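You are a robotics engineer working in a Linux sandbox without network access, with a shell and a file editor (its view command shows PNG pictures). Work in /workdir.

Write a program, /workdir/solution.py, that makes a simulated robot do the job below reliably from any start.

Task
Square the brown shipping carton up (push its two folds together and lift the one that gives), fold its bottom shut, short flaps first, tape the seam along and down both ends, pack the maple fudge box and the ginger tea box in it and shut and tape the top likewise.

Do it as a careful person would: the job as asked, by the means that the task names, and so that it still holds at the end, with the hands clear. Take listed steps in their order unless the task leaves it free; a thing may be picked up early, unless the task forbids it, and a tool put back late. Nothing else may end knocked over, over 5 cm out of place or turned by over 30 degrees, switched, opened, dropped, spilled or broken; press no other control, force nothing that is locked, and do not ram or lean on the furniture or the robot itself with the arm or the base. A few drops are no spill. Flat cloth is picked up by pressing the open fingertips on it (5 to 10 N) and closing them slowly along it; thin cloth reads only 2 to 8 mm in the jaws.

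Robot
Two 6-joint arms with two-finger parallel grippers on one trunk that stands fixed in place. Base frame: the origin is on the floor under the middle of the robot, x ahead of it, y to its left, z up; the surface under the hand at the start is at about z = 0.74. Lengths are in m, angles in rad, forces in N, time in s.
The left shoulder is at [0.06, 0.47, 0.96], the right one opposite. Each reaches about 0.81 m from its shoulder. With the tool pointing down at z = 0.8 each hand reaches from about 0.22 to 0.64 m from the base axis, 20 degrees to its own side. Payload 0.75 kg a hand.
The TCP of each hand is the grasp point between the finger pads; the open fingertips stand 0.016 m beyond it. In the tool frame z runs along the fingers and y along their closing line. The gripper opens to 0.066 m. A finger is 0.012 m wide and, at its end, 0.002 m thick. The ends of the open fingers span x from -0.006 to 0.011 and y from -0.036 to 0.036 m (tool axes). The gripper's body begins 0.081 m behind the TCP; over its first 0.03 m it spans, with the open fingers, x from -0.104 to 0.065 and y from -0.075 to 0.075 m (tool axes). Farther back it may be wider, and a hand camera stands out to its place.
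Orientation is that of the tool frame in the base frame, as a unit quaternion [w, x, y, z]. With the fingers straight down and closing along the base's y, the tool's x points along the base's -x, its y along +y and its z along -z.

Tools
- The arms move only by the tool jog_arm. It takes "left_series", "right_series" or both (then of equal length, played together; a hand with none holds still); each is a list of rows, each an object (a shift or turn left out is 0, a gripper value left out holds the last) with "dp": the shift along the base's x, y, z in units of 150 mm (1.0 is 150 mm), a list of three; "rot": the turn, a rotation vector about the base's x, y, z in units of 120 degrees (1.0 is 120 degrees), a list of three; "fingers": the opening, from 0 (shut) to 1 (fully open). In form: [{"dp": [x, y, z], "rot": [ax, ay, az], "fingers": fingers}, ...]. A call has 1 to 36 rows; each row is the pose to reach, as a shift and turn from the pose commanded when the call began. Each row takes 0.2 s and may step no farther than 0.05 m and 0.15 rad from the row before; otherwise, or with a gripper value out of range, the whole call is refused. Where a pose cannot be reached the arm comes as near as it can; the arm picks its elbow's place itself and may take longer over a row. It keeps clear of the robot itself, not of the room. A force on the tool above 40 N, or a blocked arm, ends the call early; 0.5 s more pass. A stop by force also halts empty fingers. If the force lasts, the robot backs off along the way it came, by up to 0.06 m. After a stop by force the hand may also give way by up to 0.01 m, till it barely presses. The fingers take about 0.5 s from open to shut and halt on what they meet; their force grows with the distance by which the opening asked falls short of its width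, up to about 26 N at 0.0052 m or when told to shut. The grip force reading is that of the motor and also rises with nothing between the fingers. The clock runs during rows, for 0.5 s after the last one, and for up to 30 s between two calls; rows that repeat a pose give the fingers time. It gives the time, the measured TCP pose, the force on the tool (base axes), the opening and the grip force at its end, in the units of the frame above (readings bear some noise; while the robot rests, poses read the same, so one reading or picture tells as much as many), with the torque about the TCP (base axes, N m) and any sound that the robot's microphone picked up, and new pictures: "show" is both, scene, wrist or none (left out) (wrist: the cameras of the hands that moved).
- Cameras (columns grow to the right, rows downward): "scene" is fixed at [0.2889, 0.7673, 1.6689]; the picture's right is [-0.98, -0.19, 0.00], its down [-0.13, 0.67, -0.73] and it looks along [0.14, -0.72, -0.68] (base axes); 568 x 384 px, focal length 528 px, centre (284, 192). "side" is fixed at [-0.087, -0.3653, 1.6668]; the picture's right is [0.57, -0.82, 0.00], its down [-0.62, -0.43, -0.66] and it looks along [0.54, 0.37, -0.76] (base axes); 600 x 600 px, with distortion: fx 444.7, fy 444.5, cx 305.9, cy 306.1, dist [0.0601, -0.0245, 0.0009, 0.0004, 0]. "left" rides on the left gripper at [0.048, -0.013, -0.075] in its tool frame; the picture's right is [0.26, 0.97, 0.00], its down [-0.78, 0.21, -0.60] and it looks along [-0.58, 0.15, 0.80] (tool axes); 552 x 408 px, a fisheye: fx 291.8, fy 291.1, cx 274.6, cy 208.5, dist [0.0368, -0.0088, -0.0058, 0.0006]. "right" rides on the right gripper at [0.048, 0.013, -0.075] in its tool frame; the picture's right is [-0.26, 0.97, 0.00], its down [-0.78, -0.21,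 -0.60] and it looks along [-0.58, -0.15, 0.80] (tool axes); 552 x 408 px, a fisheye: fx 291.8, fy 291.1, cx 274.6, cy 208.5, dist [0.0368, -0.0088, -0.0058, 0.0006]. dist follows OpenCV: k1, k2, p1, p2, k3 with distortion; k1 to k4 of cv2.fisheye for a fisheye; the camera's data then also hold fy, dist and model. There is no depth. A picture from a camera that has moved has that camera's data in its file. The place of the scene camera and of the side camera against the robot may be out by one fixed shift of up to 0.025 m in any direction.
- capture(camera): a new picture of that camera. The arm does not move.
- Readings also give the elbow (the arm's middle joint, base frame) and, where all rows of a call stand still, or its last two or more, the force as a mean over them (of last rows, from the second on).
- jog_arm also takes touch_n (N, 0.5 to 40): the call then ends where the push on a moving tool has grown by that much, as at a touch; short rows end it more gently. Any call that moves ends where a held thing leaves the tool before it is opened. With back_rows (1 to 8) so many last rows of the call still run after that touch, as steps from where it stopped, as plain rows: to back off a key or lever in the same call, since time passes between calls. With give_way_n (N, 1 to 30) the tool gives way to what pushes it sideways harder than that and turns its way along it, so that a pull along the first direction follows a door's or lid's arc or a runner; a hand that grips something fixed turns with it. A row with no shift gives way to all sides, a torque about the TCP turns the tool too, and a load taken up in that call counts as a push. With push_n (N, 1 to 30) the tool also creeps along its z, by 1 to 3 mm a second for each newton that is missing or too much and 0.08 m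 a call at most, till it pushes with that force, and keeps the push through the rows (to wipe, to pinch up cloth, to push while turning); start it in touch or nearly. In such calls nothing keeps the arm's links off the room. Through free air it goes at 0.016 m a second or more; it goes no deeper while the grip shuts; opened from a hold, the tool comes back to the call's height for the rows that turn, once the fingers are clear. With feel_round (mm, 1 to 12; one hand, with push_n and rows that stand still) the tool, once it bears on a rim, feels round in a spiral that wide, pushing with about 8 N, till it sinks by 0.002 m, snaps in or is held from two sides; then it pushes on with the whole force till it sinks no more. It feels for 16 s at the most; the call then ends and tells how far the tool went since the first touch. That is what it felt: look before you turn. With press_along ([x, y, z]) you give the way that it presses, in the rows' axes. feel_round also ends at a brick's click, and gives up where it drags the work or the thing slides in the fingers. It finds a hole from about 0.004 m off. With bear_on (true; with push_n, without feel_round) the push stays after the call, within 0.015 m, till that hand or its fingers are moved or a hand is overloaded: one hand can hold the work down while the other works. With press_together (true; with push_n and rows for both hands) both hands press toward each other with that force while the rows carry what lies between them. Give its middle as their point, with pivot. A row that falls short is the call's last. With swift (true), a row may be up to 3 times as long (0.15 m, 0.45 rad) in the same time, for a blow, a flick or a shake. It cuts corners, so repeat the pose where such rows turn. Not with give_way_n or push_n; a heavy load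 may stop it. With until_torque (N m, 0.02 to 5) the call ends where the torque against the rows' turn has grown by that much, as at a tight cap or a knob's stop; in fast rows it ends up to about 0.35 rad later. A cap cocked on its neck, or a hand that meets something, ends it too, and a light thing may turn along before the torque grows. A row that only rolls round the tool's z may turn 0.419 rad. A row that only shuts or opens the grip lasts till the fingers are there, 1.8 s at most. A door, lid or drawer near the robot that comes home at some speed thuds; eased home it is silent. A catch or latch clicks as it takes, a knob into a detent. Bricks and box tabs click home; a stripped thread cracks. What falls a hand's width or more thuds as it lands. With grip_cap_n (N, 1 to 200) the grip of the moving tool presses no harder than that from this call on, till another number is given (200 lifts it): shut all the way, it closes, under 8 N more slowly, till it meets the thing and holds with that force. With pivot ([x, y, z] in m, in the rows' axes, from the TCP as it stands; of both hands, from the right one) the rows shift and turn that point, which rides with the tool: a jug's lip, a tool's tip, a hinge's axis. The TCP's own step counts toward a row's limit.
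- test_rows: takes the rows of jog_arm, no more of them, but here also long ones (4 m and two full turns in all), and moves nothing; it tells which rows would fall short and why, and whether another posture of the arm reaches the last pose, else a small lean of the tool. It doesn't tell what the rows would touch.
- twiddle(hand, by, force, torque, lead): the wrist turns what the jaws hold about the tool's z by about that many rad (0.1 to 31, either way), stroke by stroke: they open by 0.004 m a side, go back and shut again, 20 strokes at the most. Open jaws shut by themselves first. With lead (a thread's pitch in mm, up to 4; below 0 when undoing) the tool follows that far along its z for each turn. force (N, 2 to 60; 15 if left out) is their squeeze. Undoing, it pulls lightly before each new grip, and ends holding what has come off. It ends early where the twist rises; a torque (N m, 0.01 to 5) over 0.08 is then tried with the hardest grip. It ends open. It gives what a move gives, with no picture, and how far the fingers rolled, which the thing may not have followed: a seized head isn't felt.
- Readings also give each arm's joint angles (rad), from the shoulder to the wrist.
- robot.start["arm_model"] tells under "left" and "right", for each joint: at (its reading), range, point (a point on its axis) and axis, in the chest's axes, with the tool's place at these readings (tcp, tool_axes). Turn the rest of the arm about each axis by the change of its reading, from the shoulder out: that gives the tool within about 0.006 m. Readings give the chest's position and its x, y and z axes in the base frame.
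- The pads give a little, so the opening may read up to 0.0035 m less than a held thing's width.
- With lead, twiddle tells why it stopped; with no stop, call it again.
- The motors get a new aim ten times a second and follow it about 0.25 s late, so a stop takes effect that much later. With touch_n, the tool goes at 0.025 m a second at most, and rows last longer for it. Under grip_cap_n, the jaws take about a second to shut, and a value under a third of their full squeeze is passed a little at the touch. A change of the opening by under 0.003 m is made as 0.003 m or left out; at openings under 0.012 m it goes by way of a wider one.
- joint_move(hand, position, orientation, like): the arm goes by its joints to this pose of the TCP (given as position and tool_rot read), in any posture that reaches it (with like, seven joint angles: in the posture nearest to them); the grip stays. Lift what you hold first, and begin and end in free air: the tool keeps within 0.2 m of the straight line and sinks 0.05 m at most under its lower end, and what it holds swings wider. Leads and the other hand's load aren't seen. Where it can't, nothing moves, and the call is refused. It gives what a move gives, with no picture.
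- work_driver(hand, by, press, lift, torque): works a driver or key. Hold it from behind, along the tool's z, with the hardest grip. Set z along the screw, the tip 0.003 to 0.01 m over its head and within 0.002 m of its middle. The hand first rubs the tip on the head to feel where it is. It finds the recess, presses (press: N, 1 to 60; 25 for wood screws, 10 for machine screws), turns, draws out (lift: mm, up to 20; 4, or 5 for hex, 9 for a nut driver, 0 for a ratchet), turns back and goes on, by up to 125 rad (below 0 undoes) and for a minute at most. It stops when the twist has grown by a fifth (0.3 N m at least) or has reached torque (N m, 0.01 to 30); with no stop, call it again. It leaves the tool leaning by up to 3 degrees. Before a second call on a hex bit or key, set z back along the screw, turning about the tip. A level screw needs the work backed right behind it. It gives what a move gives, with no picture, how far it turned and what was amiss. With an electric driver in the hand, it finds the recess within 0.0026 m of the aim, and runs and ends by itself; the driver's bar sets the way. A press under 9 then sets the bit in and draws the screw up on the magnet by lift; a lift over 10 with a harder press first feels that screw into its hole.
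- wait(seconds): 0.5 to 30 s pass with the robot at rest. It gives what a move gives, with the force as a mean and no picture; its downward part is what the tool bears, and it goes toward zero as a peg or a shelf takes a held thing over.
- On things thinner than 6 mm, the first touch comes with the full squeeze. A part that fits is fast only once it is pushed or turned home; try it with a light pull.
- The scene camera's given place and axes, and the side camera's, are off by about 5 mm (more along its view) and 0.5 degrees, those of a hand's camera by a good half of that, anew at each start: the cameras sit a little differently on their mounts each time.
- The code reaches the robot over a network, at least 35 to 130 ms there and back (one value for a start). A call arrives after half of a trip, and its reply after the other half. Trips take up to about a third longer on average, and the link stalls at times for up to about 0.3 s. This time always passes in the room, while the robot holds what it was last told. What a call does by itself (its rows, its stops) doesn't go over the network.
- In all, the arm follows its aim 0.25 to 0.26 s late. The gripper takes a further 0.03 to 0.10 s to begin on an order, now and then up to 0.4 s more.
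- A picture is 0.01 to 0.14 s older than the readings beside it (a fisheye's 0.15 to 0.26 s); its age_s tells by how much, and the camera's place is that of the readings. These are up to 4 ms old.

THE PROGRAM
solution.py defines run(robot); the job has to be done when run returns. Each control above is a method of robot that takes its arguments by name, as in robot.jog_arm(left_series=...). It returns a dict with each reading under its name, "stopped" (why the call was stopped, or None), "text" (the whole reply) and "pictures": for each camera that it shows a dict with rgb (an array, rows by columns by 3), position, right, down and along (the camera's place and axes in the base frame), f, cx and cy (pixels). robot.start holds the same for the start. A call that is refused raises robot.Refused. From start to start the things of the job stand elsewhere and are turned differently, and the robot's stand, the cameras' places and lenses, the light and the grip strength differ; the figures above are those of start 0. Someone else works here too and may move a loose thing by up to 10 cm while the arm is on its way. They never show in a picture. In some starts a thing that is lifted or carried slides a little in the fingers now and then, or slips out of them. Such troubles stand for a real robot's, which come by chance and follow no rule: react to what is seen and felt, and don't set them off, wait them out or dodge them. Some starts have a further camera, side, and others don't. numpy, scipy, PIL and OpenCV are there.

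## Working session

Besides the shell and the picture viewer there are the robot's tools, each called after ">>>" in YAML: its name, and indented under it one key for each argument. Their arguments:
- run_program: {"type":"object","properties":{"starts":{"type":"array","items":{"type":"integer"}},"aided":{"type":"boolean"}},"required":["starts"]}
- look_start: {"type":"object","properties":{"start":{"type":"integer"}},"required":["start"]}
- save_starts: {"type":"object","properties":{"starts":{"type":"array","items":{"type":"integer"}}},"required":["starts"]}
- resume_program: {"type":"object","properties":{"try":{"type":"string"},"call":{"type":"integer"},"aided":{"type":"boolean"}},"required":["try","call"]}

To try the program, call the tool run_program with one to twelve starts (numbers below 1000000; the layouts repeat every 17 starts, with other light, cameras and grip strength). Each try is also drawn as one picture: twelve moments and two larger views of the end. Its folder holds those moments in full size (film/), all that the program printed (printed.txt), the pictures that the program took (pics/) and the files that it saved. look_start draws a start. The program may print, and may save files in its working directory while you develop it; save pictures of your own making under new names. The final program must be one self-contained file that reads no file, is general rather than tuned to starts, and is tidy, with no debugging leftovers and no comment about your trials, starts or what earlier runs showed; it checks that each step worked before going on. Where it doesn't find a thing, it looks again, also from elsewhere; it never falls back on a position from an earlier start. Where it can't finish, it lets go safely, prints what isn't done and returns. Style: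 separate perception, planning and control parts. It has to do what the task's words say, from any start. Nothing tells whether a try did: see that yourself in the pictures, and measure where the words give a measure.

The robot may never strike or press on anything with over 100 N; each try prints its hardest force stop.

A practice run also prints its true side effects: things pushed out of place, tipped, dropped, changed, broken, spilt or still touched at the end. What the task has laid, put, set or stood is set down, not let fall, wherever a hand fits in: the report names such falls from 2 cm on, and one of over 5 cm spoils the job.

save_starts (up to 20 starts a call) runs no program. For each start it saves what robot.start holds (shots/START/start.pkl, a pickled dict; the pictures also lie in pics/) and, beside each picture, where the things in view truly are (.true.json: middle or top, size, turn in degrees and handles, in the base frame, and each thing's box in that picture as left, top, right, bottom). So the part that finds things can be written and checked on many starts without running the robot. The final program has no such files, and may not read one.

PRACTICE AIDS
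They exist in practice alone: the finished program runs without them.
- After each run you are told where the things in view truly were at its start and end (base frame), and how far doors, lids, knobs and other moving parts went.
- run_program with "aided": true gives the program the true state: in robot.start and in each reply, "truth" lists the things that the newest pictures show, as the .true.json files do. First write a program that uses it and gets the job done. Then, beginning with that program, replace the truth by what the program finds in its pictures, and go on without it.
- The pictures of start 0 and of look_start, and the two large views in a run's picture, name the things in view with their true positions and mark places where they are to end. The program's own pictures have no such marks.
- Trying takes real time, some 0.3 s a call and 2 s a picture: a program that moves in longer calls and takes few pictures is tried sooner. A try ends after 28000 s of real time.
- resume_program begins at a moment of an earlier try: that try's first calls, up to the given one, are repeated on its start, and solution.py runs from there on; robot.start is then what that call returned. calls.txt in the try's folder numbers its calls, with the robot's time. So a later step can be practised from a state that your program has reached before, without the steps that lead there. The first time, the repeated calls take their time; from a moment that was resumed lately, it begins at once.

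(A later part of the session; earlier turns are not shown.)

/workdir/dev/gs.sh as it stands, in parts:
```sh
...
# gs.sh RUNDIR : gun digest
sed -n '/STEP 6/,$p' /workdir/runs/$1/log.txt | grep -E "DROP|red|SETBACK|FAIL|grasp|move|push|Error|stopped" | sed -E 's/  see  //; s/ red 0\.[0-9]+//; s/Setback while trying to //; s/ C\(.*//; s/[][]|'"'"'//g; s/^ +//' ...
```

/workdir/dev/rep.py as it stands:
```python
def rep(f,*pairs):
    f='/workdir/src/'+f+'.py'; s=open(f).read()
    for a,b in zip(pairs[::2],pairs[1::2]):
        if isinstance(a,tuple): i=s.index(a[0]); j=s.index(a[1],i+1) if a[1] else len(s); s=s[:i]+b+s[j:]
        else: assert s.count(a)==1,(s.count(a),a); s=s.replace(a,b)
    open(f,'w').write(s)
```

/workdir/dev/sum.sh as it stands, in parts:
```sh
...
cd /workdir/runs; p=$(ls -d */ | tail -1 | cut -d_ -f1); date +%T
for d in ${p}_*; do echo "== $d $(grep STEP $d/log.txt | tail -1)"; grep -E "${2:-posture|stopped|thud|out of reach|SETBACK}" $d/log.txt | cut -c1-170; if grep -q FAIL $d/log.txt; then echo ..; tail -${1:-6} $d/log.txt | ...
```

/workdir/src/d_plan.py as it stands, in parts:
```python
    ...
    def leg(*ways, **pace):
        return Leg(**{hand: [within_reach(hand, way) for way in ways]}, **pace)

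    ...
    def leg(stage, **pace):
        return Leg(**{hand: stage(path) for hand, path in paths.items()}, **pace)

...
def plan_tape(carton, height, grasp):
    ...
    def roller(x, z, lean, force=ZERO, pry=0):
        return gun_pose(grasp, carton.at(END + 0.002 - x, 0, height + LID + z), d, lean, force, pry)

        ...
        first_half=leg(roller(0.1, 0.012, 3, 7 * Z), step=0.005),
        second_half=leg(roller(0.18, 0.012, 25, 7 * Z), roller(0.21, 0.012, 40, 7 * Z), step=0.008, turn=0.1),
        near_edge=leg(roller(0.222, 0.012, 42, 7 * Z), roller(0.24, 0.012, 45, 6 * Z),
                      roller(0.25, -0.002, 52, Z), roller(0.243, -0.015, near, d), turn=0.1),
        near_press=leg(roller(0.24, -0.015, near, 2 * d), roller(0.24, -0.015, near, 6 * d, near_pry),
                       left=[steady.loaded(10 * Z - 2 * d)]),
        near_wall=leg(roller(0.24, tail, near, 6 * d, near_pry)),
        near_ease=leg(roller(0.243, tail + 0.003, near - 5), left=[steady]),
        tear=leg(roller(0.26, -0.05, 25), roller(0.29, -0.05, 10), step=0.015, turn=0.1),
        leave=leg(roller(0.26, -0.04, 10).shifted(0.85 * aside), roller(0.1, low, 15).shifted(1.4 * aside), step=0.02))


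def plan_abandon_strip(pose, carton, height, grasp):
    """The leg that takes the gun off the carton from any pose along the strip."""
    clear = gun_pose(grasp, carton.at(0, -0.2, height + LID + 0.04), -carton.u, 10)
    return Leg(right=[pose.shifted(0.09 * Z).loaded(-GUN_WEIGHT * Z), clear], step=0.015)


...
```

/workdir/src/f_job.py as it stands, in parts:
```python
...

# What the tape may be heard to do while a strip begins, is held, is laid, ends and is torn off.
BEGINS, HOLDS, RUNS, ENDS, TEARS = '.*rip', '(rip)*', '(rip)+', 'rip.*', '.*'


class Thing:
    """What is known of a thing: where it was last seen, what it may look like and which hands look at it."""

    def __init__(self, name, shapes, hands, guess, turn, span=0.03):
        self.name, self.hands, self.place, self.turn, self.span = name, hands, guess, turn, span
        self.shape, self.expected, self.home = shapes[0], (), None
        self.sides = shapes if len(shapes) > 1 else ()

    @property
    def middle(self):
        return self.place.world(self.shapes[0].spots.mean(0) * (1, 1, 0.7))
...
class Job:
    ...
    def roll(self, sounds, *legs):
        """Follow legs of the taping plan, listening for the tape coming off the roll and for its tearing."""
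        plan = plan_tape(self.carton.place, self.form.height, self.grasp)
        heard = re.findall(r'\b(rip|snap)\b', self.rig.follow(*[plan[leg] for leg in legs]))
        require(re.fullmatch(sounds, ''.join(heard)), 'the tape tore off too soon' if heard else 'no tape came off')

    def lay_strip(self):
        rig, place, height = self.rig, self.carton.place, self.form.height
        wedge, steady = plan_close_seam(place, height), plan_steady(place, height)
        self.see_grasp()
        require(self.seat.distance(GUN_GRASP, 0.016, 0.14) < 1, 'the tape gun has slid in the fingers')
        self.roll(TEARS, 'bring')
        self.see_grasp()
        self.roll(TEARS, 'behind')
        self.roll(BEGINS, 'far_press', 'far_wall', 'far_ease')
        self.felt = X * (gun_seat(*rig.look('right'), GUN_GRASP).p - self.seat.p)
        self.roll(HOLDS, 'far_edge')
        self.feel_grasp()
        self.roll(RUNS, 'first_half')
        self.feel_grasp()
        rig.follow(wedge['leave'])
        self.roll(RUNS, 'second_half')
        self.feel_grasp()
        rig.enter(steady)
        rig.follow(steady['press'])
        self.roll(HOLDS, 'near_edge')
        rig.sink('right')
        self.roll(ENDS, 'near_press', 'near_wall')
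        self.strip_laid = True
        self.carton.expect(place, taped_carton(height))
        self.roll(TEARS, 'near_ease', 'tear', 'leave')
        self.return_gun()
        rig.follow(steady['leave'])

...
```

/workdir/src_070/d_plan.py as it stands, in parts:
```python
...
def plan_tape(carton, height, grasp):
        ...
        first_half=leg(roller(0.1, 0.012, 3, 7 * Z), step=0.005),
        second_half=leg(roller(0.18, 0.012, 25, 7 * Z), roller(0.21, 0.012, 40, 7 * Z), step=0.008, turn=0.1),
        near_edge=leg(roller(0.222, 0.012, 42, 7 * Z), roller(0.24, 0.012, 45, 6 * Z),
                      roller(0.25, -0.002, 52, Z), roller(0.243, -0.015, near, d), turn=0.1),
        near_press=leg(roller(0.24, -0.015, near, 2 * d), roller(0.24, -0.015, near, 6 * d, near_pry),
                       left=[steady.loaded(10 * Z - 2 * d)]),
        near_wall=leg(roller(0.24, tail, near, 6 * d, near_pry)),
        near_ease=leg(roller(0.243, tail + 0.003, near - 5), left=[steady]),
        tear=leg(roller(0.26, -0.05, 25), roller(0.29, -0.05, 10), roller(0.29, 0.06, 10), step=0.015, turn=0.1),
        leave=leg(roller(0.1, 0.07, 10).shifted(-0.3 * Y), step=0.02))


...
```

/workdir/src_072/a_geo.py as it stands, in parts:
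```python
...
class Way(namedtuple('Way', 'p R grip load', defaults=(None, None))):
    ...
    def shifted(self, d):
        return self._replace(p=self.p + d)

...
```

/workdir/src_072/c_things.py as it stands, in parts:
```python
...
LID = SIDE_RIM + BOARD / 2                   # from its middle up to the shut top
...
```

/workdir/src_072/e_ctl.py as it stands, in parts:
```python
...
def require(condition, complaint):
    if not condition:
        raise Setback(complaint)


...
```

>>> run_program:
  starts: [2,3,4,6,9,10,13]
  aided: true

```text
start 2: the program ran to its end; ended at 835 s after 507 calls; force stops 3, the hardest at 42 N; side effects: parcel tray was pushed out of place; parcel tea was dropped, not set down; ginger tea box was let fall 22 cm into its place; picture: runs/073_start2/film.png
truly, at the start (base frame, m): brown shipping carton middle [0.528, -0.19, 0.742], turned -91.0 degrees; maple fudge box middle [0.453, 0.144, 0.78], turned 0.0 degrees; brown shipping carton inside top [0.484, -0.189, 0.818], turned -91.0 degrees; ginger tea box middle [0.453, 0.027, 0.779], turned 0.0 degrees; treat tray middle [0.453, 0.082, 0.745], turned 0.0 degrees; brown shipping carton back bottom flap middle [0.437, -0.338, 0.751], turned to 0.0 degrees (shut 90.0, open 0.0); brown shipping carton front bottom flap middle [0.439, -0.189, 0.742], turned to 0.0 degrees (shut 90.0, open 0.0); brown shipping carton left bottom flap middle [0.444, -0.154, 0.748], turned to 0.0 degrees (shut 90.0, open 0.0); brown shipping carton right bottom flap middle [0.44, -0.374, 0.744], turned to -0.0 degrees (shut 90.0, open 0.0); brown shipping carton back wall middle [0.526, -0.34, 0.751], turned to 178.0 degrees (shut 90.0, open 0.0); brown shipping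 carton left wall middle [0.529, -0.155, 0.748], turned to 2.0 degrees (shut 90.0, open 0.0); brown shipping carton right wall middle [0.525, -0.375, 0.744], turned to 2.0 degrees (shut 90.0, open 0.0)
truly, at the end (base frame, m): brown shipping carton middle [0.326, 0.007, 0.792], turned 91.0 degrees; maple fudge box middle [0.437, 0.013, 0.783], turned -88.0 degrees; ginger tea box middle [0.421, 0.193, 0.783], turned -35.0 degrees; brown shipping carton right top flap middle [0.401, 0.121, 0.877], turned to 2.9 degrees (shut 90.0, open 0.0); brown shipping carton back top flap middle [0.481, 0.016, 0.881], turned to -1.4 degrees (shut 90.0, open 0.0); brown shipping carton right wall middle [0.401, 0.123, 0.792], turned to 87.5 degrees (shut 90.0, open 0.0); brown shipping carton front top flap middle [0.326, 0.007, 0.881], turned to -0.1 degrees (shut 90.0, open 0.0); brown shipping carton back wall middle [0.48, 0.016, 0.792], turned to 92.5 degrees (shut 90.0, open 0.0); brown shipping carton right bottom flap middle [0.403, 0.085, 0.745], turned to 89.7 degrees (shut 90.0, open 0.0); brown shipping carton left top flap middle [0.406, -0.1, 0.877], turned to 0.0 degrees (shut 90.0, open 0.0); brown shipping carton back bottom flap middle [0.442, 0.015, 0.742], turned to 90.1 degrees (shut 90.0, open 0.0); treat tray middle [0.465, 0.353, 0.745], turned -1.0 degrees; brown shipping carton front bottom flap middle [0.365, 0.007, 0.742], turned to 90.1 degrees (shut 90.0, open 0.0); brown shipping carton left wall middle [0.406, -0.1, 0.792], turned to 87.5 degrees (shut 90.0, open 0.0); brown shipping carton left bottom flap middle [0.403, -0.062, 0.745], turned to 89.7 degrees (shut 90.0, open 0.0)
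truly, parts that move: brown shipping carton back bottom flap turns from 90 (shut) to 0 (open) degrees: 0 at the start, -4.3 to 90.3 on the way, 90.1 at the end; brown shipping carton front bottom flap turns from 90 (shut) to 0 (open) degrees: 0 at the start, 0 to 90.3 on the way, 90.1 at the end; brown shipping carton left bottom flap turns from 90 (shut) to 0 (open) degrees: 0 at the start, 0 to 105.2 on the way, 89.7 at the end; brown shipping carton right bottom flap turns from 90 (shut) to 0 (open) degrees: -0 at the start, -0 to 106.3 on the way, 89.7 at the end; brown shipping carton back wall turns from 90 (shut) to 0 (open) degrees: 178 at the start, 45 to 178 on the way, 92.5 at the end; brown shipping carton left wall turns from 90 (shut) to 0 (open) degrees: 2 at the start, 2 to 135 on the way, 87.5 at the end; brown shipping carton right wall turns from 90 (shut) to 0 (open) degrees: 2 at the start, 2 to 135 on the way, 87.5 at the end; brown shipping carton left top flap turns from 90 (shut) to 0 (open) degrees: 0 at the start, 0 to 0 on the way, 0 at the end

start 3: the program ran to its end; ended at 724 s after 414 calls; force stops 1, the hardest at 40 N; side effects: parcel fudge broken; parcel tray was pushed out of place; parcel fudge was dropped, not set down; maple fudge box was let fall 17 cm into its place; picture: runs/073_start3/film.png
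truly, at the start (base frame, m): brown shipping carton middle [0.32, -0.175, 0.742], turned -90.0 degrees; maple fudge box middle [0.318, 0.099, 0.78], turned 122.0 degrees; brown shipping carton inside top [0.275, -0.175, 0.818], turned -90.0 degrees; ginger tea box middle [0.418, 0.161, 0.779], turned 122.0 degrees; treat tray middle [0.371, 0.132, 0.745], turned 122.0 degrees; brown shipping carton back top flap middle [0.409, -0.325, 0.751], turned to 0.0 degrees (shut 90.0, open 0.0); brown shipping carton back wall middle [0.32, -0.325, 0.751], turned to 178.0 degrees (shut 90.0, open 0.0); brown shipping carton front top flap middle [0.409, -0.175, 0.742], turned to 0.0 degrees (shut 90.0, open 0.0); brown shipping carton left top flap middle [0.405, -0.14, 0.748], turned to 0.0 degrees (shut 90.0, open 0.0); brown shipping carton left wall middle [0.32, -0.14, 0.748], turned to 2.0 degrees (shut 90.0, open 0.0); brown shipping carton right top flap middle [0.405, -0.36, 0.744], turned to -0.0 degrees (shut 90.0, open 0.0); brown shipping carton back bottom flap middle [0.231, -0.325, 0.751], turned to 0.0 degrees (shut 90.0, open 0.0); brown shipping carton front bottom flap middle [0.231, -0.175, 0.742], turned to 0.0 degrees (shut 90.0, open 0.0); brown shipping carton left bottom flap middle [0.235, -0.14, 0.748], turned to 0.0 degrees (shut 90.0, open 0.0); carton leaflet middle [0.66, -0.25, 0.873], turned -90.0 degrees; red tape gun middle [0.36, -0.57, 0.769], turned 0.0 degrees
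truly, at the end (base frame, m): brown shipping carton middle [0.329, 0.013, 0.792], turned 91.0 degrees; maple fudge box middle [0.406, 0.338, 0.78], turned 122.0 degrees; ginger tea box middle [0.509, 0.401, 0.779], turned 122.0 degrees; brown shipping carton right top flap middle [0.404, 0.13, 0.877], turned to 0.0 degrees (shut 90.0, open 0.0); treat tray middle [0.463, 0.372, 0.745], turned 122.0 degrees; brown shipping carton right wall middle [0.404, 0.13, 0.792], turned to 87.4 degrees (shut 90.0, open 0.0); brown shipping carton back top flap middle [0.482, 0.023, 0.881], turned to 0.7 degrees (shut 90.0, open 0.0); brown shipping carton left top flap middle [0.408, -0.094, 0.877], turned to 0.3 degrees (shut 90.0, open 0.0); brown shipping carton front top flap middle [0.329, 0.013, 0.881], turned to -0.2 degrees (shut 90.0, open 0.0); brown shipping carton right bottom flap middle [0.406, 0.092, 0.746], turned to 89.9 degrees (shut 90.0, open 0.0); brown shipping carton back wall middle [0.483, 0.023, 0.792], turned to 92.6 degrees (shut 90.0, open 0.0); brown shipping carton back bottom flap middle [0.445, 0.022, 0.742], turned to 90.2 degrees (shut 90.0, open 0.0); brown shipping carton front bottom flap middle [0.368, 0.014, 0.742], turned to 90.2 degrees (shut 90.0, open 0.0); brown shipping carton left wall middle [0.408, -0.094, 0.792], turned to 87.4 degrees (shut 90.0, open 0.0)
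truly, parts that move: brown shipping carton back top flap turns from 90 (shut) to 0 (open) degrees: 0 at the start, -1.5 to 2.9 on the way, 0.7 at the end; brown shipping carton back wall turns from 90 (shut) to 0 (open) degrees: 178 at the start, 45 to 178 on the way, 92.6 at the end; brown shipping carton front top flap turns from 90 (shut) to 0 (open) degrees: 0 at the start, -0.2 to 3.9 on the way, -0.2 at the end; brown shipping carton left top flap turns from 90 (shut) to 0 (open) degrees: 0 at the start, 0 to 0.3 on the way, 0.3 at the end; brown shipping carton left wall turns from 90 (shut) to 0 (open) degrees: 2 at the start, 2 to 135 on the way, 87.4 at the end; brown shipping carton right top flap turns from 90 (shut) to 0 (open) degrees: -0 at the start, -0 to -0 on the way, 0 at the end; brown shipping carton back bottom flap turns from 90 (shut) to 0 (open) degrees: 0 at the start, -4.6 to 90.3 on the way, 90.2 at the end; brown shipping carton front bottom flap turns from 90 (shut) to 0 (open) degrees: 0 at the start, 0 to 90.3 on the way, 90.2 at the end

start 4: the program ran to its end; ended at 648 s after 358 calls; force stops 0; side effects: parcel tray was pushed out of place; picture: runs/073_start4/film.png
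truly, at the start (base frame, m): brown shipping carton middle [0.447, -0.125, 0.742], turned -91.0 degrees; maple fudge box middle [0.535, 0.16, 0.78], turned -136.0 degrees; brown shipping carton inside top [0.403, -0.124, 0.818], turned -91.0 degrees; ginger tea box middle [0.454, 0.244, 0.779], turned -136.0 degrees; treat tray middle [0.492, 0.204, 0.745], turned -136.0 degrees; brown shipping carton back bottom flap middle [0.355, -0.273, 0.751], turned to 0.0 degrees (shut 90.0, open 0.0); brown shipping carton front bottom flap middle [0.359, -0.123, 0.742], turned to 0.0 degrees (shut 90.0, open 0.0); brown shipping carton left bottom flap middle [0.363, -0.088, 0.748], turned to 0.0 degrees (shut 90.0, open 0.0); brown shipping carton right bottom flap middle [0.358, -0.308, 0.744], turned to -0.0 degrees (shut 90.0, open 0.0); brown shipping carton back wall middle [0.444, -0.275, 0.751], turned to 178.0 degrees (shut 90.0, open 0.0); brown shipping carton left wall middle [0.448, -0.09, 0.748], turned to 2.0 degrees (shut 90.0, open 0.0); brown shipping carton right wall middle [0.443, -0.311, 0.744], turned to 2.0 degrees (shut 90.0, open 0.0); brown shipping carton left top flap middle [0.533, -0.092, 0.748], turned to 0.0 degrees (shut 90.0, open 0.0); brown shipping carton back top flap middle [0.532, -0.277, 0.751], turned to 0.0 degrees (shut 90.0, open 0.0); brown shipping carton front top flap middle [0.536, -0.128, 0.742], turned to 0.0 degrees (shut 90.0, open 0.0); brown shipping carton right top flap middle [0.528, -0.312, 0.744], turned to -0.0 degrees (shut 90.0, open 0.0)
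truly, at the end (base frame, m): brown shipping carton middle [0.51, -0.122, 0.866], turned 12.0 degrees; maple fudge box middle [0.496, 0.343, 0.78], turned -138.0 degrees; brown shipping carton inside top [0.495, -0.046, 0.911], turned 12.0 degrees; ginger tea box middle [0.418, 0.431, 0.779], turned -138.0 degrees; brown shipping carton back bottom flap middle [0.491, -0.008, 0.917], turned to 90.3 degrees (shut 90.0, open 0.0); red tape gun middle [0.458, -0.553, 0.769], turned -10.0 degrees; brown shipping carton right bottom flap middle [0.569, -0.03, 0.913], turned to 89.9 degrees (shut 90.0, open 0.0); brown shipping carton left bottom flap middle [0.425, -0.062, 0.913], turned to 89.9 degrees (shut 90.0, open 0.0); brown shipping carton back wall middle [0.484, 0.03, 0.866], turned to 91.9 degrees (shut 90.0, open 0.0); brown shipping carton front bottom flap middle [0.502, -0.084, 0.917], turned to 90.2 degrees (shut 90.0, open 0.0); brown shipping carton right wall middle [0.606, -0.023, 0.866], turned to 88.1 degrees (shut 90.0, open 0.0); brown shipping carton left wall middle [0.387, -0.068, 0.866], turned to 88.1 degrees (shut 90.0, open 0.0)
truly, parts that move: brown shipping carton back bottom flap turns from 90 (shut) to 0 (open) degrees: 0 at the start, -5.3 to 90.3 on the way, 90.3 at the end; brown shipping carton front bottom flap turns from 90 (shut) to 0 (open) degrees: 0 at the start, 0 to 90.3 on the way, 90.2 at the end; brown shipping carton left bottom flap turns from 90 (shut) to 0 (open) degrees: 0 at the start, 0 to 102.7 on the way, 89.9 at the end; brown shipping carton right bottom flap turns from 90 (shut) to 0 (open) degrees: -0 at the start, -0 to 98.5 on the way, 89.9 at the end; brown shipping carton back wall turns from 90 (shut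) to 0 (open) degrees: 178 at the start, 45 to 178 on the way, 91.9 at the end; brown shipping carton left wall turns from 90 (shut) to 0 (open) degrees: 2 at the start, 2 to 135 on the way, 88.1 at the end; brown shipping carton right wall turns from 90 (shut) to 0 (open) degrees: 2 at the start, 2 to 135 on the way, 88.1 at the end; brown shipping carton left top flap turns from 90 (shut) to 0 (open) degrees: 0 at the start, -1.4 to 0 on the way, -1.4 at the end

start 6: the program ran to its end; ended at 774 s after 440 calls; force stops 0; side effects: parcel tray was pushed out of place; parcel fudge was dropped, not set down; maple fudge box was let fall 19 cm into its place; picture: runs/073_start6/film.png
truly, at the start (base frame, m): brown shipping carton middle [0.309, -0.077, 0.742], turned -67.0 degrees; maple fudge box middle [0.327, 0.27, 0.78], turned 8.0 degrees; brown shipping carton inside top [0.268, -0.094, 0.818], turned -67.0 degrees; ginger tea box middle [0.343, 0.154, 0.779], turned 8.0 degrees; treat tray middle [0.335, 0.209, 0.745], turned 8.0 degrees; brown shipping carton left wall middle [0.295, -0.045, 0.748], turned to 2.0 degrees (shut 90.0, open 0.0); brown shipping carton back wall middle [0.368, -0.215, 0.751], turned to 178.0 degrees (shut 90.0, open 0.0); brown shipping carton left top flap middle [0.373, -0.011, 0.748], turned to 0.0 degrees (shut 90.0, open 0.0); brown shipping carton front top flap middle [0.39, -0.042, 0.742], turned to 0.0 degrees (shut 90.0, open 0.0); brown shipping carton left bottom flap middle [0.217, -0.078, 0.748], turned to 0.0 degrees (shut 90.0, open 0.0); brown shipping carton front bottom flap middle [0.227, -0.112, 0.742], turned to 0.0 degrees (shut 90.0, open 0.0); brown shipping carton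 back top flap middle [0.449, -0.18, 0.751], turned to 0.0 degrees (shut 90.0, open 0.0); brown shipping carton back bottom flap middle [0.286, -0.25, 0.751], turned to 0.0 degrees (shut 90.0, open 0.0); carton leaflet middle [0.681, -0.116, 0.873], turned -100.0 degrees; red tape gun middle [0.338, -0.449, 0.769], turned -1.0 degrees
truly, at the end (base frame, m): brown shipping carton middle [0.329, 0.004, 0.792], turned 87.0 degrees; maple fudge box middle [0.444, -0.028, 0.783], turned -96.0 degrees; brown shipping carton inside top [0.405, -0.001, 0.748], turned 87.0 degrees; ginger tea box middle [0.476, 0.378, 0.779], turned 8.0 degrees; brown shipping carton left top flap middle [0.399, -0.109, 0.877], turned to 0.3 degrees (shut 90.0, open 0.0); treat tray middle [0.468, 0.432, 0.745], turned 8.0 degrees; red tape gun middle [0.33, -0.449, 0.769], turned -2.0 degrees; brown shipping carton front top flap middle [0.329, 0.004, 0.881], turned to 0.1 degrees (shut 90.0, open 0.0); brown shipping carton left wall middle [0.399, -0.109, 0.792], turned to 87.4 degrees (shut 90.0, open 0.0); brown shipping carton back top flap middle [0.482, 0.001, 0.881], turned to 0.7 degrees (shut 90.0, open 0.0)
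truly, parts that move: brown shipping carton left wall turns from 90 (shut) to 0 (open) degrees: 2 at the start, 2 to 135 on the way, 87.4 at the end; brown shipping carton back wall turns from 90 (shut) to 0 (open) degrees: 178 at the start, 45 to 178 on the way, 92.6 at the end; brown shipping carton left top flap turns from 90 (shut) to 0 (open) degrees: 0 at the start, 0 to 0.3 on the way, 0.3 at the end; brown shipping carton front top flap turns from 90 (shut) to 0 (open) degrees: 0 at the start, 0 to 11.4 on the way, 0.1 at the end; brown shipping carton left bottom flap turns from 90 (shut) to 0 (open) degrees: 0 at the start, 0 to 101.4 on the way, 89.7 at the end; brown shipping carton front bottom flap turns from 90 (shut) to 0 (open) degrees: 0 at the start, -0.3 to 90.3 on the way, 90 at the end; brown shipping carton back top flap turns from 90 (shut) to 0 (open) degrees: 0 at the start, -8.1 to 3.6 on the way, 0.7 at the end; brown shipping carton back bottom flap turns from 90 (shut) to 0 (open) degrees: 0 at the start, -5.6 to 90.3 on the way, 90 at the end

start 9: the program ran to its end; ended at 825 s after 449 calls; force stops 0; side effects: parcel fudge broken; parcel tray was pushed out of place; parcel fudge was dropped, not set down; maple fudge box was let fall 21 cm into its place; picture: runs/073_start9/film.png
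truly, at the start (base frame, m): brown shipping carton middle [0.344, -0.11, 0.742], turned -79.0 degrees; maple fudge box middle [0.436, 0.23, 0.78], turned -80.0 degrees; brown shipping carton inside top [0.301, -0.119, 0.818], turned -79.0 degrees; ginger tea box middle [0.32, 0.21, 0.779], turned -80.0 degrees; brown shipping carton left wall middle [0.337, -0.076, 0.748], turned to 2.0 degrees (shut 90.0, open 0.0); brown shipping carton left bottom flap middle [0.254, -0.092, 0.748], turned to 0.0 degrees (shut 90.0, open 0.0); brown shipping carton front bottom flap middle [0.257, -0.128, 0.742], turned to 0.0 degrees (shut 90.0, open 0.0); treat tray middle [0.375, 0.219, 0.745], turned -80.0 degrees; brown shipping carton back wall middle [0.374, -0.257, 0.751], turned to 178.0 degrees (shut 90.0, open 0.0); brown shipping carton left top flap middle [0.421, -0.059, 0.748], turned to 0.0 degrees (shut 90.0, open 0.0); brown shipping carton front top flap middle [0.431, -0.093, 0.742], turned to 0.0 degrees (shut 90.0, open 0.0); brown shipping carton back bottom flap middle [0.287, -0.275, 0.751], turned to 0.0 degrees (shut 90.0, open 0.0); brown shipping carton back top flap middle [0.461, -0.24, 0.751], turned to 0.0 degrees (shut 90.0, open 0.0); brown shipping carton right wall middle [0.381, -0.292, 0.744], turned to 2.0 degrees (shut 90.0, open 0.0); red tape gun middle [0.409, -0.439, 0.769], turned -7.0 degrees
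truly, at the end (base frame, m): brown shipping carton middle [0.326, 0.029, 0.793], turned 88.0 degrees; maple fudge box middle [0.446, -0.011, 0.783], turned -99.0 degrees; brown shipping carton inside top [0.402, 0.026, 0.748], turned 88.0 degrees; ginger tea box middle [0.405, 0.414, 0.779], turned -81.0 degrees; brown shipping carton left top flap middle [0.399, -0.083, 0.878], turned to 0.3 degrees (shut 90.0, open 0.0); treat tray middle [0.459, 0.422, 0.745], turned -81.0 degrees; red tape gun middle [0.404, -0.441, 0.769], turned -7.0 degrees; brown shipping carton left wall middle [0.399, -0.083, 0.793], turned to 88.0 degrees (shut 90.0, open 0.0); brown shipping carton front top flap middle [0.326, 0.029, 0.882], turned to 0.1 degrees (shut 90.0, open 0.0)
truly, parts that move: brown shipping carton left wall turns from 90 (shut) to 0 (open) degrees: 2 at the start, 2 to 134.6 on the way, 88 at the end; brown shipping carton left bottom flap turns from 90 (shut) to 0 (open) degrees: 0 at the start, 0 to 101.5 on the way, 89.8 at the end; brown shipping carton front bottom flap turns from 90 (shut) to 0 (open) degrees: 0 at the start, -0.1 to 90.3 on the way, 90.2 at the end; brown shipping carton back wall turns from 90 (shut) to 0 (open) degrees: 178 at the start, 45.4 to 178 on the way, 92 at the end; brown shipping carton left top flap turns from 90 (shut) to 0 (open) degrees: 0 at the start, 0 to 0.3 on the way, 0.3 at the end; brown shipping carton front top flap turns from 90 (shut) to 0 (open) degrees: 0 at the start, 0 to 6.8 on the way, 0.1 at the end; brown shipping carton back bottom flap turns from 90 (shut) to 0 (open) degrees: 0 at the start, -6.1 to 90.3 on the way, 89.6 at the end; brown shipping carton back top flap turns from 90 (shut) to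 0 (open) degrees: 0 at the start, -4.5 to 1.6 on the way, 0.6 at the end

start 10: the program ran to its end; ended at 802 s after 413 calls; force stops 2, the hardest at 47 N; side effects: parcel tray was pushed out of place; picture: runs/073_start10/film.png
truly, at the start (base frame, m): brown shipping carton middle [0.43, -0.226, 0.742], turned -114.0 degrees; maple fudge box middle [0.549, 0.086, 0.78], turned -76.0 degrees; brown shipping carton inside top [0.389, -0.209, 0.818], turned -114.0 degrees; ginger tea box middle [0.435, 0.058, 0.779], turned -76.0 degrees; brown shipping carton back wall middle [0.37, -0.364, 0.751], turned to 178.0 degrees (shut 90.0, open 0.0); brown shipping carton back bottom flap middle [0.289, -0.328, 0.751], turned to 0.0 degrees (shut 90.0, open 0.0); brown shipping carton back top flap middle [0.452, -0.399, 0.751], turned to 0.0 degrees (shut 90.0, open 0.0); brown shipping carton left wall middle [0.444, -0.194, 0.748], turned to 2.0 degrees (shut 90.0, open 0.0); brown shipping carton front bottom flap middle [0.349, -0.191, 0.742], turned to 0.0 degrees (shut 90.0, open 0.0); brown shipping carton front top flap middle [0.511, -0.262, 0.742], turned to 0.0 degrees (shut 90.0, open 0.0); brown shipping carton left bottom flap middle [0.366, -0.16, 0.748], turned to 0.0 degrees (shut 90.0, open 0.0); brown shipping carton left top flap middle [0.522, -0.228, 0.748], turned to 0.0 degrees (shut 90.0, open 0.0); red tape gun middle [0.434, -0.577, 0.769], turned 4.0 degrees; carton leaflet middle [0.744, -0.366, 0.873], turned -92.0 degrees
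truly, at the end (base frame, m): brown shipping carton middle [0.537, -0.107, 0.866], turned 22.0 degrees; maple fudge box middle [0.523, 0.367, 0.78], turned -78.0 degrees; brown shipping carton inside top [0.509, -0.035, 0.911], turned 22.0 degrees; ginger tea box middle [0.408, 0.343, 0.779], turned -78.0 degrees; brown shipping carton left bottom flap middle [0.443, -0.062, 0.913], turned to 89.8 degrees (shut 90.0, open 0.0); brown shipping carton back bottom flap middle [0.5, 0.003, 0.917], turned to 90.1 degrees (shut 90.0, open 0.0); brown shipping carton front bottom flap middle [0.523, -0.071, 0.917], turned to 90.0 degrees (shut 90.0, open 0.0); brown shipping carton left wall middle [0.407, -0.075, 0.866], turned to 87.9 degrees (shut 90.0, open 0.0); brown shipping carton back wall middle [0.486, 0.038, 0.866], turned to 92.1 degrees (shut 90.0, open 0.0); brown shipping carton left top flap middle [0.407, -0.075, 0.782], turned to 0.0 degrees (shut 90.0, open 0.0); brown shipping carton back top flap middle [0.486, 0.037, 0.778], turned to 1.4 degrees (shut 90.0, open 0.0); red tape gun middle [0.425, -0.575, 0.769], turned 4.0 degrees; brown shipping carton front top flap middle [0.537, -0.106, 0.778], turned to 1.2 degrees (shut 90.0, open 0.0)
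truly, parts that move: brown shipping carton back wall turns from 90 (shut) to 0 (open) degrees: 178 at the start, 45 to 178 on the way, 92.1 at the end; brown shipping carton back bottom flap turns from 90 (shut) to 0 (open) degrees: 0 at the start, -4.9 to 90.3 on the way, 90.1 at the end; brown shipping carton back top flap turns from 90 (shut) to 0 (open) degrees: 0 at the start, -5.1 to 10.1 on the way, 1.4 at the end; brown shipping carton left wall turns from 90 (shut) to 0 (open) degrees: 2 at the start, 2 to 135 on the way, 87.9 at the end; brown shipping carton front bottom flap turns from 90 (shut) to 0 (open) degrees: 0 at the start, 0 to 90.3 on the way, 90 at the end; brown shipping carton front top flap turns from 90 (shut) to 0 (open) degrees: 0 at the start, -7.3 to 5.6 on the way, 1.2 at the end; brown shipping carton left bottom flap turns from 90 (shut) to 0 (open) degrees: 0 at the start, 0 to 98.6 on the way, 89.8 at the end; brown shipping carton left top flap turns from 90 (shut) to 0 (open) degrees: 0 at the start, 0 to 0 on the way, 0 at the end

start 13: the program ran to its end; ended at 784 s after 432 calls; force stops 0; side effects: parcel tea broken; parcel tray was pushed out of place; parcel tea was dropped, not set down; ginger tea box was let fall 20 cm into its place; picture: runs/073_start13/film.png
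truly, at the start (base frame, m): maple fudge box middle [0.535, 0.144, 0.78], turned -147.0 degrees; brown shipping carton inside top [0.386, -0.143, 0.818], turned -59.0 degrees; ginger tea box middle [0.471, 0.242, 0.779], turned -147.0 degrees; brown shipping carton left bottom flap middle [0.334, -0.134, 0.748], turned to 0.0 degrees (shut 90.0, open 0.0); brown shipping carton front bottom flap middle [0.348, -0.166, 0.742], turned to 0.0 degrees (shut 90.0, open 0.0); brown shipping carton left wall middle [0.407, -0.09, 0.748], turned to 2.0 degrees (shut 90.0, open 0.0); brown shipping carton left top flap middle [0.48, -0.047, 0.748], turned to 0.0 degrees (shut 90.0, open 0.0); brown shipping carton back bottom flap middle [0.425, -0.295, 0.751], turned to 0.0 degrees (shut 90.0, open 0.0); brown shipping carton front top flap middle [0.501, -0.075, 0.742], turned to 0.0 degrees (shut 90.0, open 0.0); brown shipping carton back wall middle [0.502, -0.249, 0.751], turned to 178.0 degrees (shut 90.0, open 0.0); brown shipping carton right bottom flap middle [0.447, -0.323, 0.744], turned to -0.0 degrees (shut 90.0, open 0.0)
truly, at the end (base frame, m): brown shipping carton middle [0.324, 0.019, 0.792], turned 90.0 degrees; maple fudge box middle [0.431, 0.023, 0.783], turned 91.0 degrees; brown shipping carton inside top [0.401, 0.019, 0.748], turned 90.0 degrees; ginger tea box middle [0.381, 0.017, 0.782], turned 93.0 degrees; brown shipping carton front top flap middle [0.324, 0.019, 0.881], turned to -0.0 degrees (shut 90.0, open 0.0); brown shipping carton right top flap middle [0.4, 0.134, 0.877], turned to 0.0 degrees (shut 90.0, open 0.0); brown shipping carton back top flap middle [0.478, 0.026, 0.881], turned to -1.3 degrees (shut 90.0, open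 0.0); brown shipping carton left top flap middle [0.401, -0.09, 0.877], turned to -0.0 degrees (shut 90.0, open 0.0); brown shipping carton right wall middle [0.4, 0.134, 0.792], turned to 87.4 degrees (shut 90.0, open 0.0); brown shipping carton back wall middle [0.477, 0.026, 0.792], turned to 92.6 degrees (shut 90.0, open 0.0); brown shipping carton right bottom flap middle [0.402, 0.096, 0.746], turned to 89.8 degrees (shut 90.0, open 0.0); brown shipping carton front bottom flap middle [0.362, 0.019, 0.742], turned to 90.1 degrees (shut 90.0, open 0.0); brown shipping carton left wall middle [0.401, -0.09, 0.792], turned to 87.4 degrees (shut 90.0, open 0.0); brown shipping carton back bottom flap middle [0.439, 0.025, 0.742], turned to 90.1 degrees (shut 90.0, open 0.0); brown shipping carton left bottom flap middle [0.399, -0.052, 0.746], turned to 89.8 degrees (shut 90.0, open 0.0)
truly, parts that move: brown shipping carton left bottom flap turns from 90 (shut) to 0 (open) degrees: 0 at the start, 0 to 101.8 on the way, 89.8 at the end; brown shipping carton front bottom flap turns from 90 (shut) to 0 (open) degrees: 0 at the start, 0 to 90.3 on the way, 90.1 at the end; brown shipping carton left wall turns from 90 (shut) to 0 (open) degrees: 2 at the start, 2 to 135 on the way, 87.4 at the end; brown shipping carton left top flap turns from 90 (shut) to 0 (open) degrees: 0 at the start, 0 to 0 on the way, -0 at the end; brown shipping carton back bottom flap turns from 90 (shut) to 0 (open) degrees: 0 at the start, -5.3 to 90.3 on the way, 90.1 at the end; brown shipping carton front top flap turns from 90 (shut) to 0 (open) degrees: 0 at the start, 0 to 6.3 on the way, -0 at the end; brown shipping carton back wall turns from 90 (shut) to 0 (open) degrees: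 178 at the start, 45 to 178 on the way, 92.6 at the end; brown shipping carton right bottom flap turns from 90 (shut) to 0 (open) degrees: -0 at the start, -0 to 101.4 on the way, 89.8 at the end
```

```bash
cd /workdir/runs; for s in 4 10; do sed -n '/near_ease/,$p' 073_start$s/log.txt | sed 's/ b(90,90,90,90)//; s/ slip.*//' | grep -v meas | head -19 | cut -c1-135; echo; done
```

```text
    249 near_ease l(1,-1,2)g65.9 r(3,-1,-9)g25.7 
    250 tear r(2,-1,-5)g22.1 
    251 leave r(0,0,0)g31.7 C(450,-40,864) az-3 w88 t(-1,1,-6,17)
    255 bring r(3,0,7)g21.8 C(497,-46,866) az12 w88 t(-1,1,0,5)
    256 lay r(12,8,18)g22.3 
    257 slide r(13,13,15)g21.8  
    258 leave r(3,1,5)g52.7  
  see w90 267 brown 0.16 (493,-44) 10.7 s0.58 
  see w90 272 brown 0.03 (495,-45) 10.0 s0.58 
  see w90 275 brown 0.03 (495,-45) 10.0 s0.57 
   tail 280 -1 1.0
   tail 280 1 1.0
STEP 7 turn the carton over call 280 t 512 cpu 73
  see  284 red 0.03 (507,-540) -4.6 s0.76 [('(503,-543,769)', -5.0, 0)]
  posture right (-12,26,113,0,40,172) margin -0.03 reach 0.385
   approach 298 (2,-1) -0.3 (70)
    299 grasp r(-1,0,-2)g21.8  
    300 move r(-1,2,-2)g21.8  
    301 leave r(-1,1,-1)g52.7  

    267 near_ease l(-2,-5,1)g66.0 r(2,-2,-5)g26.6 
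    268 tear r(1,-3,0)g22.4 
    269 leave r(0,0,0)g34.3 C(439,-54,866) az-3 w88 t(0,0,-7,10)
    273 bring r(0,0,5)g21.8 C(507,-29,866) az21 w88 t(0,0,-1,1)
    274 lay r(15,5,24)g22.0 
    275 slide r(15,12,17)g21.8  
    276 leave r(1,-1,3)g52.8 C(508,-30,866) az21 w88 t 
  see w90 285 brown 0.16 (508,-26) 20.9 s0.59 
  see w90 290 brown 0.03 (504,-27) 21.7 s0.58 
  see w90 293 brown 0.03 (504,-27) 21.7 s0.58 
   tail 298 -1 1.0
   tail 298 1 0.3
SETBACK 298 Setback while trying to tape the bottom: the tape does not run down both ends
  see w90 307 brown 0.03 (502,-28) 21.1 s0.58 
  see  310 red 0.03 (484,-553) 11.3 s0.66 [('(482,-556,769)', 11.0, 0)]
   approach 325 (0,0) -0.1 (66)
    326 grasp r(0,-1,1)g21.8  
    327 move r(1,-3,1)g21.8  
    328 leave r(-1,0,2)g52.8  
```

```bash
cd /workdir/dev; cat > ed.py <<'EOF'
from rep import rep
rep('d_plan',
("        tear=leg(","\n\ndef plan_abandon"),
'''        tear=leg(roller(0.26, -0.05, 25), roller(0.29, -0.05, 10), roller(0.29, 0.06, 10), step=0.015, turn=0.1),
        leave=leg(roller(0.17, 0.04, 10).shifted(aside), roller(0.08, low, 20).shifted(1.6 * aside), step=0.02))
''',
"height + LID + 0.04), -carton.u, 10)","height + LID + 0.085), -carton.u, 10)",
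'"""The leg that takes the gun off the carton from any pose along the strip."""','"""The leg that takes the gun far enough off the carton to tear the tape, from any pose along the strip."""')
rep('f_job',
("# What the tape may","\n\nclass Thing"),"""# What the tape may be heard to do while a strip begins, is held, is laid, ends and is torn off.
BEGINS, HOLDS, RUNS, ENDS, TEARS, ANYTHING = '.*rip', '(rip)*', '(rip)+', 'rip.*', '.*snap', '.*'
""",
"self.roll(TEARS, 'bring')","self.roll(ANYTHING, 'bring')","self.roll(TEARS, 'behind')","self.roll(ANYTHING, 'behind')",
"""        self.roll(ENDS, 'near_press', 'near_wall')
""","""        torn = self.roll(ENDS, 'near_press', 'near_wall')[-1] == 'snap'
""",
"""        self.roll(TEARS, 'near_ease', 'tear', 'leave')
""","""        self.roll(ANYTHING if torn else TEARS, 'near_ease', 'tear')
        self.roll(ANYTHING, 'leave')
""",
"""        require(re.fullmatch(sounds, ''.join(heard)), 'the tape tore off too soon' if heard else 'no tape came off')
""","""        require(re.fullmatch(sounds, ''.join(heard)), f'the tape does not sound right ({legs[-1]}: {heard})')
        return heard
""")
EOF
PYTHONPATH=. python3 ed.py
cd ../runs; for s in 2 3 6 9 13; do echo "== $s"; sed -n '/DROP/,$p' 073_start$s/log.txt | grep -E "DROP|orange|purple|SETBACK|FAIL|Error| move | stand " | grep -v dropped | sed -E 's/  see  //; s/ (orange|purple) 0\.[0-9]+//; s/Setback while trying to pack the [a-z ]*: //; s/ C\(.*//; s/[][]|'"'"'//g; s/^ +//' | cut -c1-75 | awk '{k=substr($0,5,12)} k!=p{print} {p=k}' | head -22 | tr '\n' ';'; echo; done
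```

```text
== 2
DROP at 1.54;SETBACK 366 a move ended early (stopped in row 3 (left hand): the held thin;379 (460,417) -1.2 s0.82 ((463,415,780), -1.0, 0);393 stand l(6,1,8)g47.1;399 (435,26) -88.8 s0.84 ((437,25,783), -89.0, 0);406 (462,300) -0.8 s0.74 ((464,298,779), -1.0, 0);409 (435,26) -88.9 s0.85 ((437,25,783), -89.0, 0);DROP at 1.25;435 (432,195) -32.6 s0.59 over, ((436,202,784), -32.0, 10);438 (435,198) -32.6 s0.73 ((436,202,784), -32.0, 10);441 (435,27) -88.9 s0.83 ((437,25,783), -89.0, 0);SETBACK 450 a move ended early (stopped in row 1 (left hand): the force on ;462 (425,194) -37.5 s0.77 ((426,198,783), -37.0, 9);465 (436,16) -88.6 s0.86 ((437,15,783), -88.0, 0);SETBACK 477 the ginger tea box is not in the fingers;490 (423,193) -38.7 s0.75 ((424,196,783), -38.0, 8);493 (436,16) -88.5 s0.86 ((437,15,783), -88.0, 0);SETBACK 503 a move ended early (stopped in row 1 (left hand): the force on ;FAIL;
== 3
DROP at 0.82;353 (405,337) -58.1 s0.62 ((407,338,780), 122.0, 0);SETBACK 363 the maple fudge box is not in the fingers;376 (405,338) -58.1 s0.62 ((407,338,780), 122.0, 0);SETBACK 386 the maple fudge box is not in the fingers;399 (404,337) -58.1 s0.64 ((406,338,780), 122.0, 0);SETBACK 410 the maple fudge box is not in the fingers;FAIL;
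== 6
DROP at 2.53;351 (327,475) 97.2 s0.42 ((444,-28,783), -96.0, 0);357 (265,517) 180.3 s0.52 over, ((444,-28,783), -96.0, 0);360 (260,522) -179.3 s0.52 ((444,-28,783), -96.0, 0);369 (261,522) -179.6 s0.52 ((444,-28,783), -96.0, 0);SETBACK 378 the maple fudge box is not in the fingers;391 (261,522) -179.6 s0.53 ((444,-28,783), -96.0, 0);SETBACK 407 the maple fudge box is not in the fingers;420 (261,522) -179.6 s0.53 ((444,-28,783), -96.0, 0);SETBACK 436 the maple fudge box is not in the fingers;FAIL;
== 9
DROP at 2.25;354 (425,563) -171.9 s0.56 over, ((446,-11,783), -99.0, 0);357 (380,546) -172.0 s0.54 ((446,-11,783), -99.0, 0);360 (289,521) -180.3 s0.50 ((446,-11,783), -99.0, 0);363 (280,510) 180.1 s0.51 over, ((446,-11,783), -99.0, 0);372 (279,509) -180.0 s0.52 over, ((446,-11,783), -99.0, 0);383 (279,509) 179.8 s0.50 over, ((446,-11,783), -99.0, 0);SETBACK 383 the maple fudge box lies on its side;394 (279,509) 179.8 s0.51 over, ((446,-11,783), -99.0, 0);SETBACK 414 the maple fudge box lies on its side;425 (279,509) 179.8 s0.51 over, ((446,-11,783), -99.0, 0);SETBACK 446 the maple fudge box lies on its side;FAIL;
== 13
DROP at 0.99;SETBACK 348 a move ended early (stopped in row 4 (left hand): the held thin;361 (490,344) 32.5 s0.87 ((487,343,780), -147.0, 0);376 stand l(4,1,8)g46.2;382 (435,24) -89.6 s0.86 ((431,23,783), 91.0, 0);389 (430,442) 31.3 s0.70 ((428,440,779), -148.0, 0);392 (435,24) -89.5 s0.86 ((431,23,783), 91.0, 0);DROP at 2.33;429 (384,15) 92.5 s0.69 ((381,17,782), 93.0, 0);432 (386,17) 91.7 s0.78 ((381,17,782), 93.0, 0);
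```

```bash
cd /workdir/runs; grep -E " (lower|grasp) l" 073_start3/log.txt | tail -8 | cut -c1-40 | paste - - - -; for c in orange purple; do cat 06[79]_*/log.txt 070_*/log.txt | grep " $c " | grep -oE " s0\.[0-9]+" | sort | head -14 | tr -d '\n'; echo; done; for c in green red brown; do cat 06[79]_*/log.txt 070_start{18,19,2?}/log.txt | awk '/STEP 1 /{f=1} /STEP 0 /{f=0} f' | grep " $c " | grep -oE " s0\.[0-9]+" | sort | head -14 | tr -d '\n'; echo; done
```

```text
    336 lower l(1,-1,0)g66.0  	    337 grasp l(1,-1,-2)g47.2  	    362 lower l(-1,1,-2)g66.0  	    363 grasp l(-2,1,-2)g42.8  
    385 lower l(-2,0,-2)g65.6  	    386 grasp l(-2,0,-1)g42.8  	    409 lower l(-1,0,-2)g65.6  	    410 grasp l(-2,1,-1)g42.8  
 s0.52 s0.60 s0.64 s0.64 s0.67 s0.68 s0.69 s0.69 s0.69 s0.70 s0.70 s0.71 s0.71 s0.72
 s0.56 s0.58 s0.61 s0.61 s0.62 s0.63 s0.64 s0.64 s0.64 s0.64 s0.64 s0.64 s0.66 s0.66
 s0.49 s0.55 s0.66 s0.70 s0.70 s0.71 s0.71 s0.72 s0.72 s0.72 s0.72 s0.73 s0.74 s0.75
 s0.51 s0.54 s0.62 s0.65 s0.65 s0.65 s0.66 s0.66 s0.67 s0.67 s0.67 s0.67 s0.67 s0.67
 s0.50 s0.50 s0.50 s0.50 s0.51 s0.51 s0.52 s0.52 s0.52 s0.52 s0.52 s0.52 s0.52 s0.52
```

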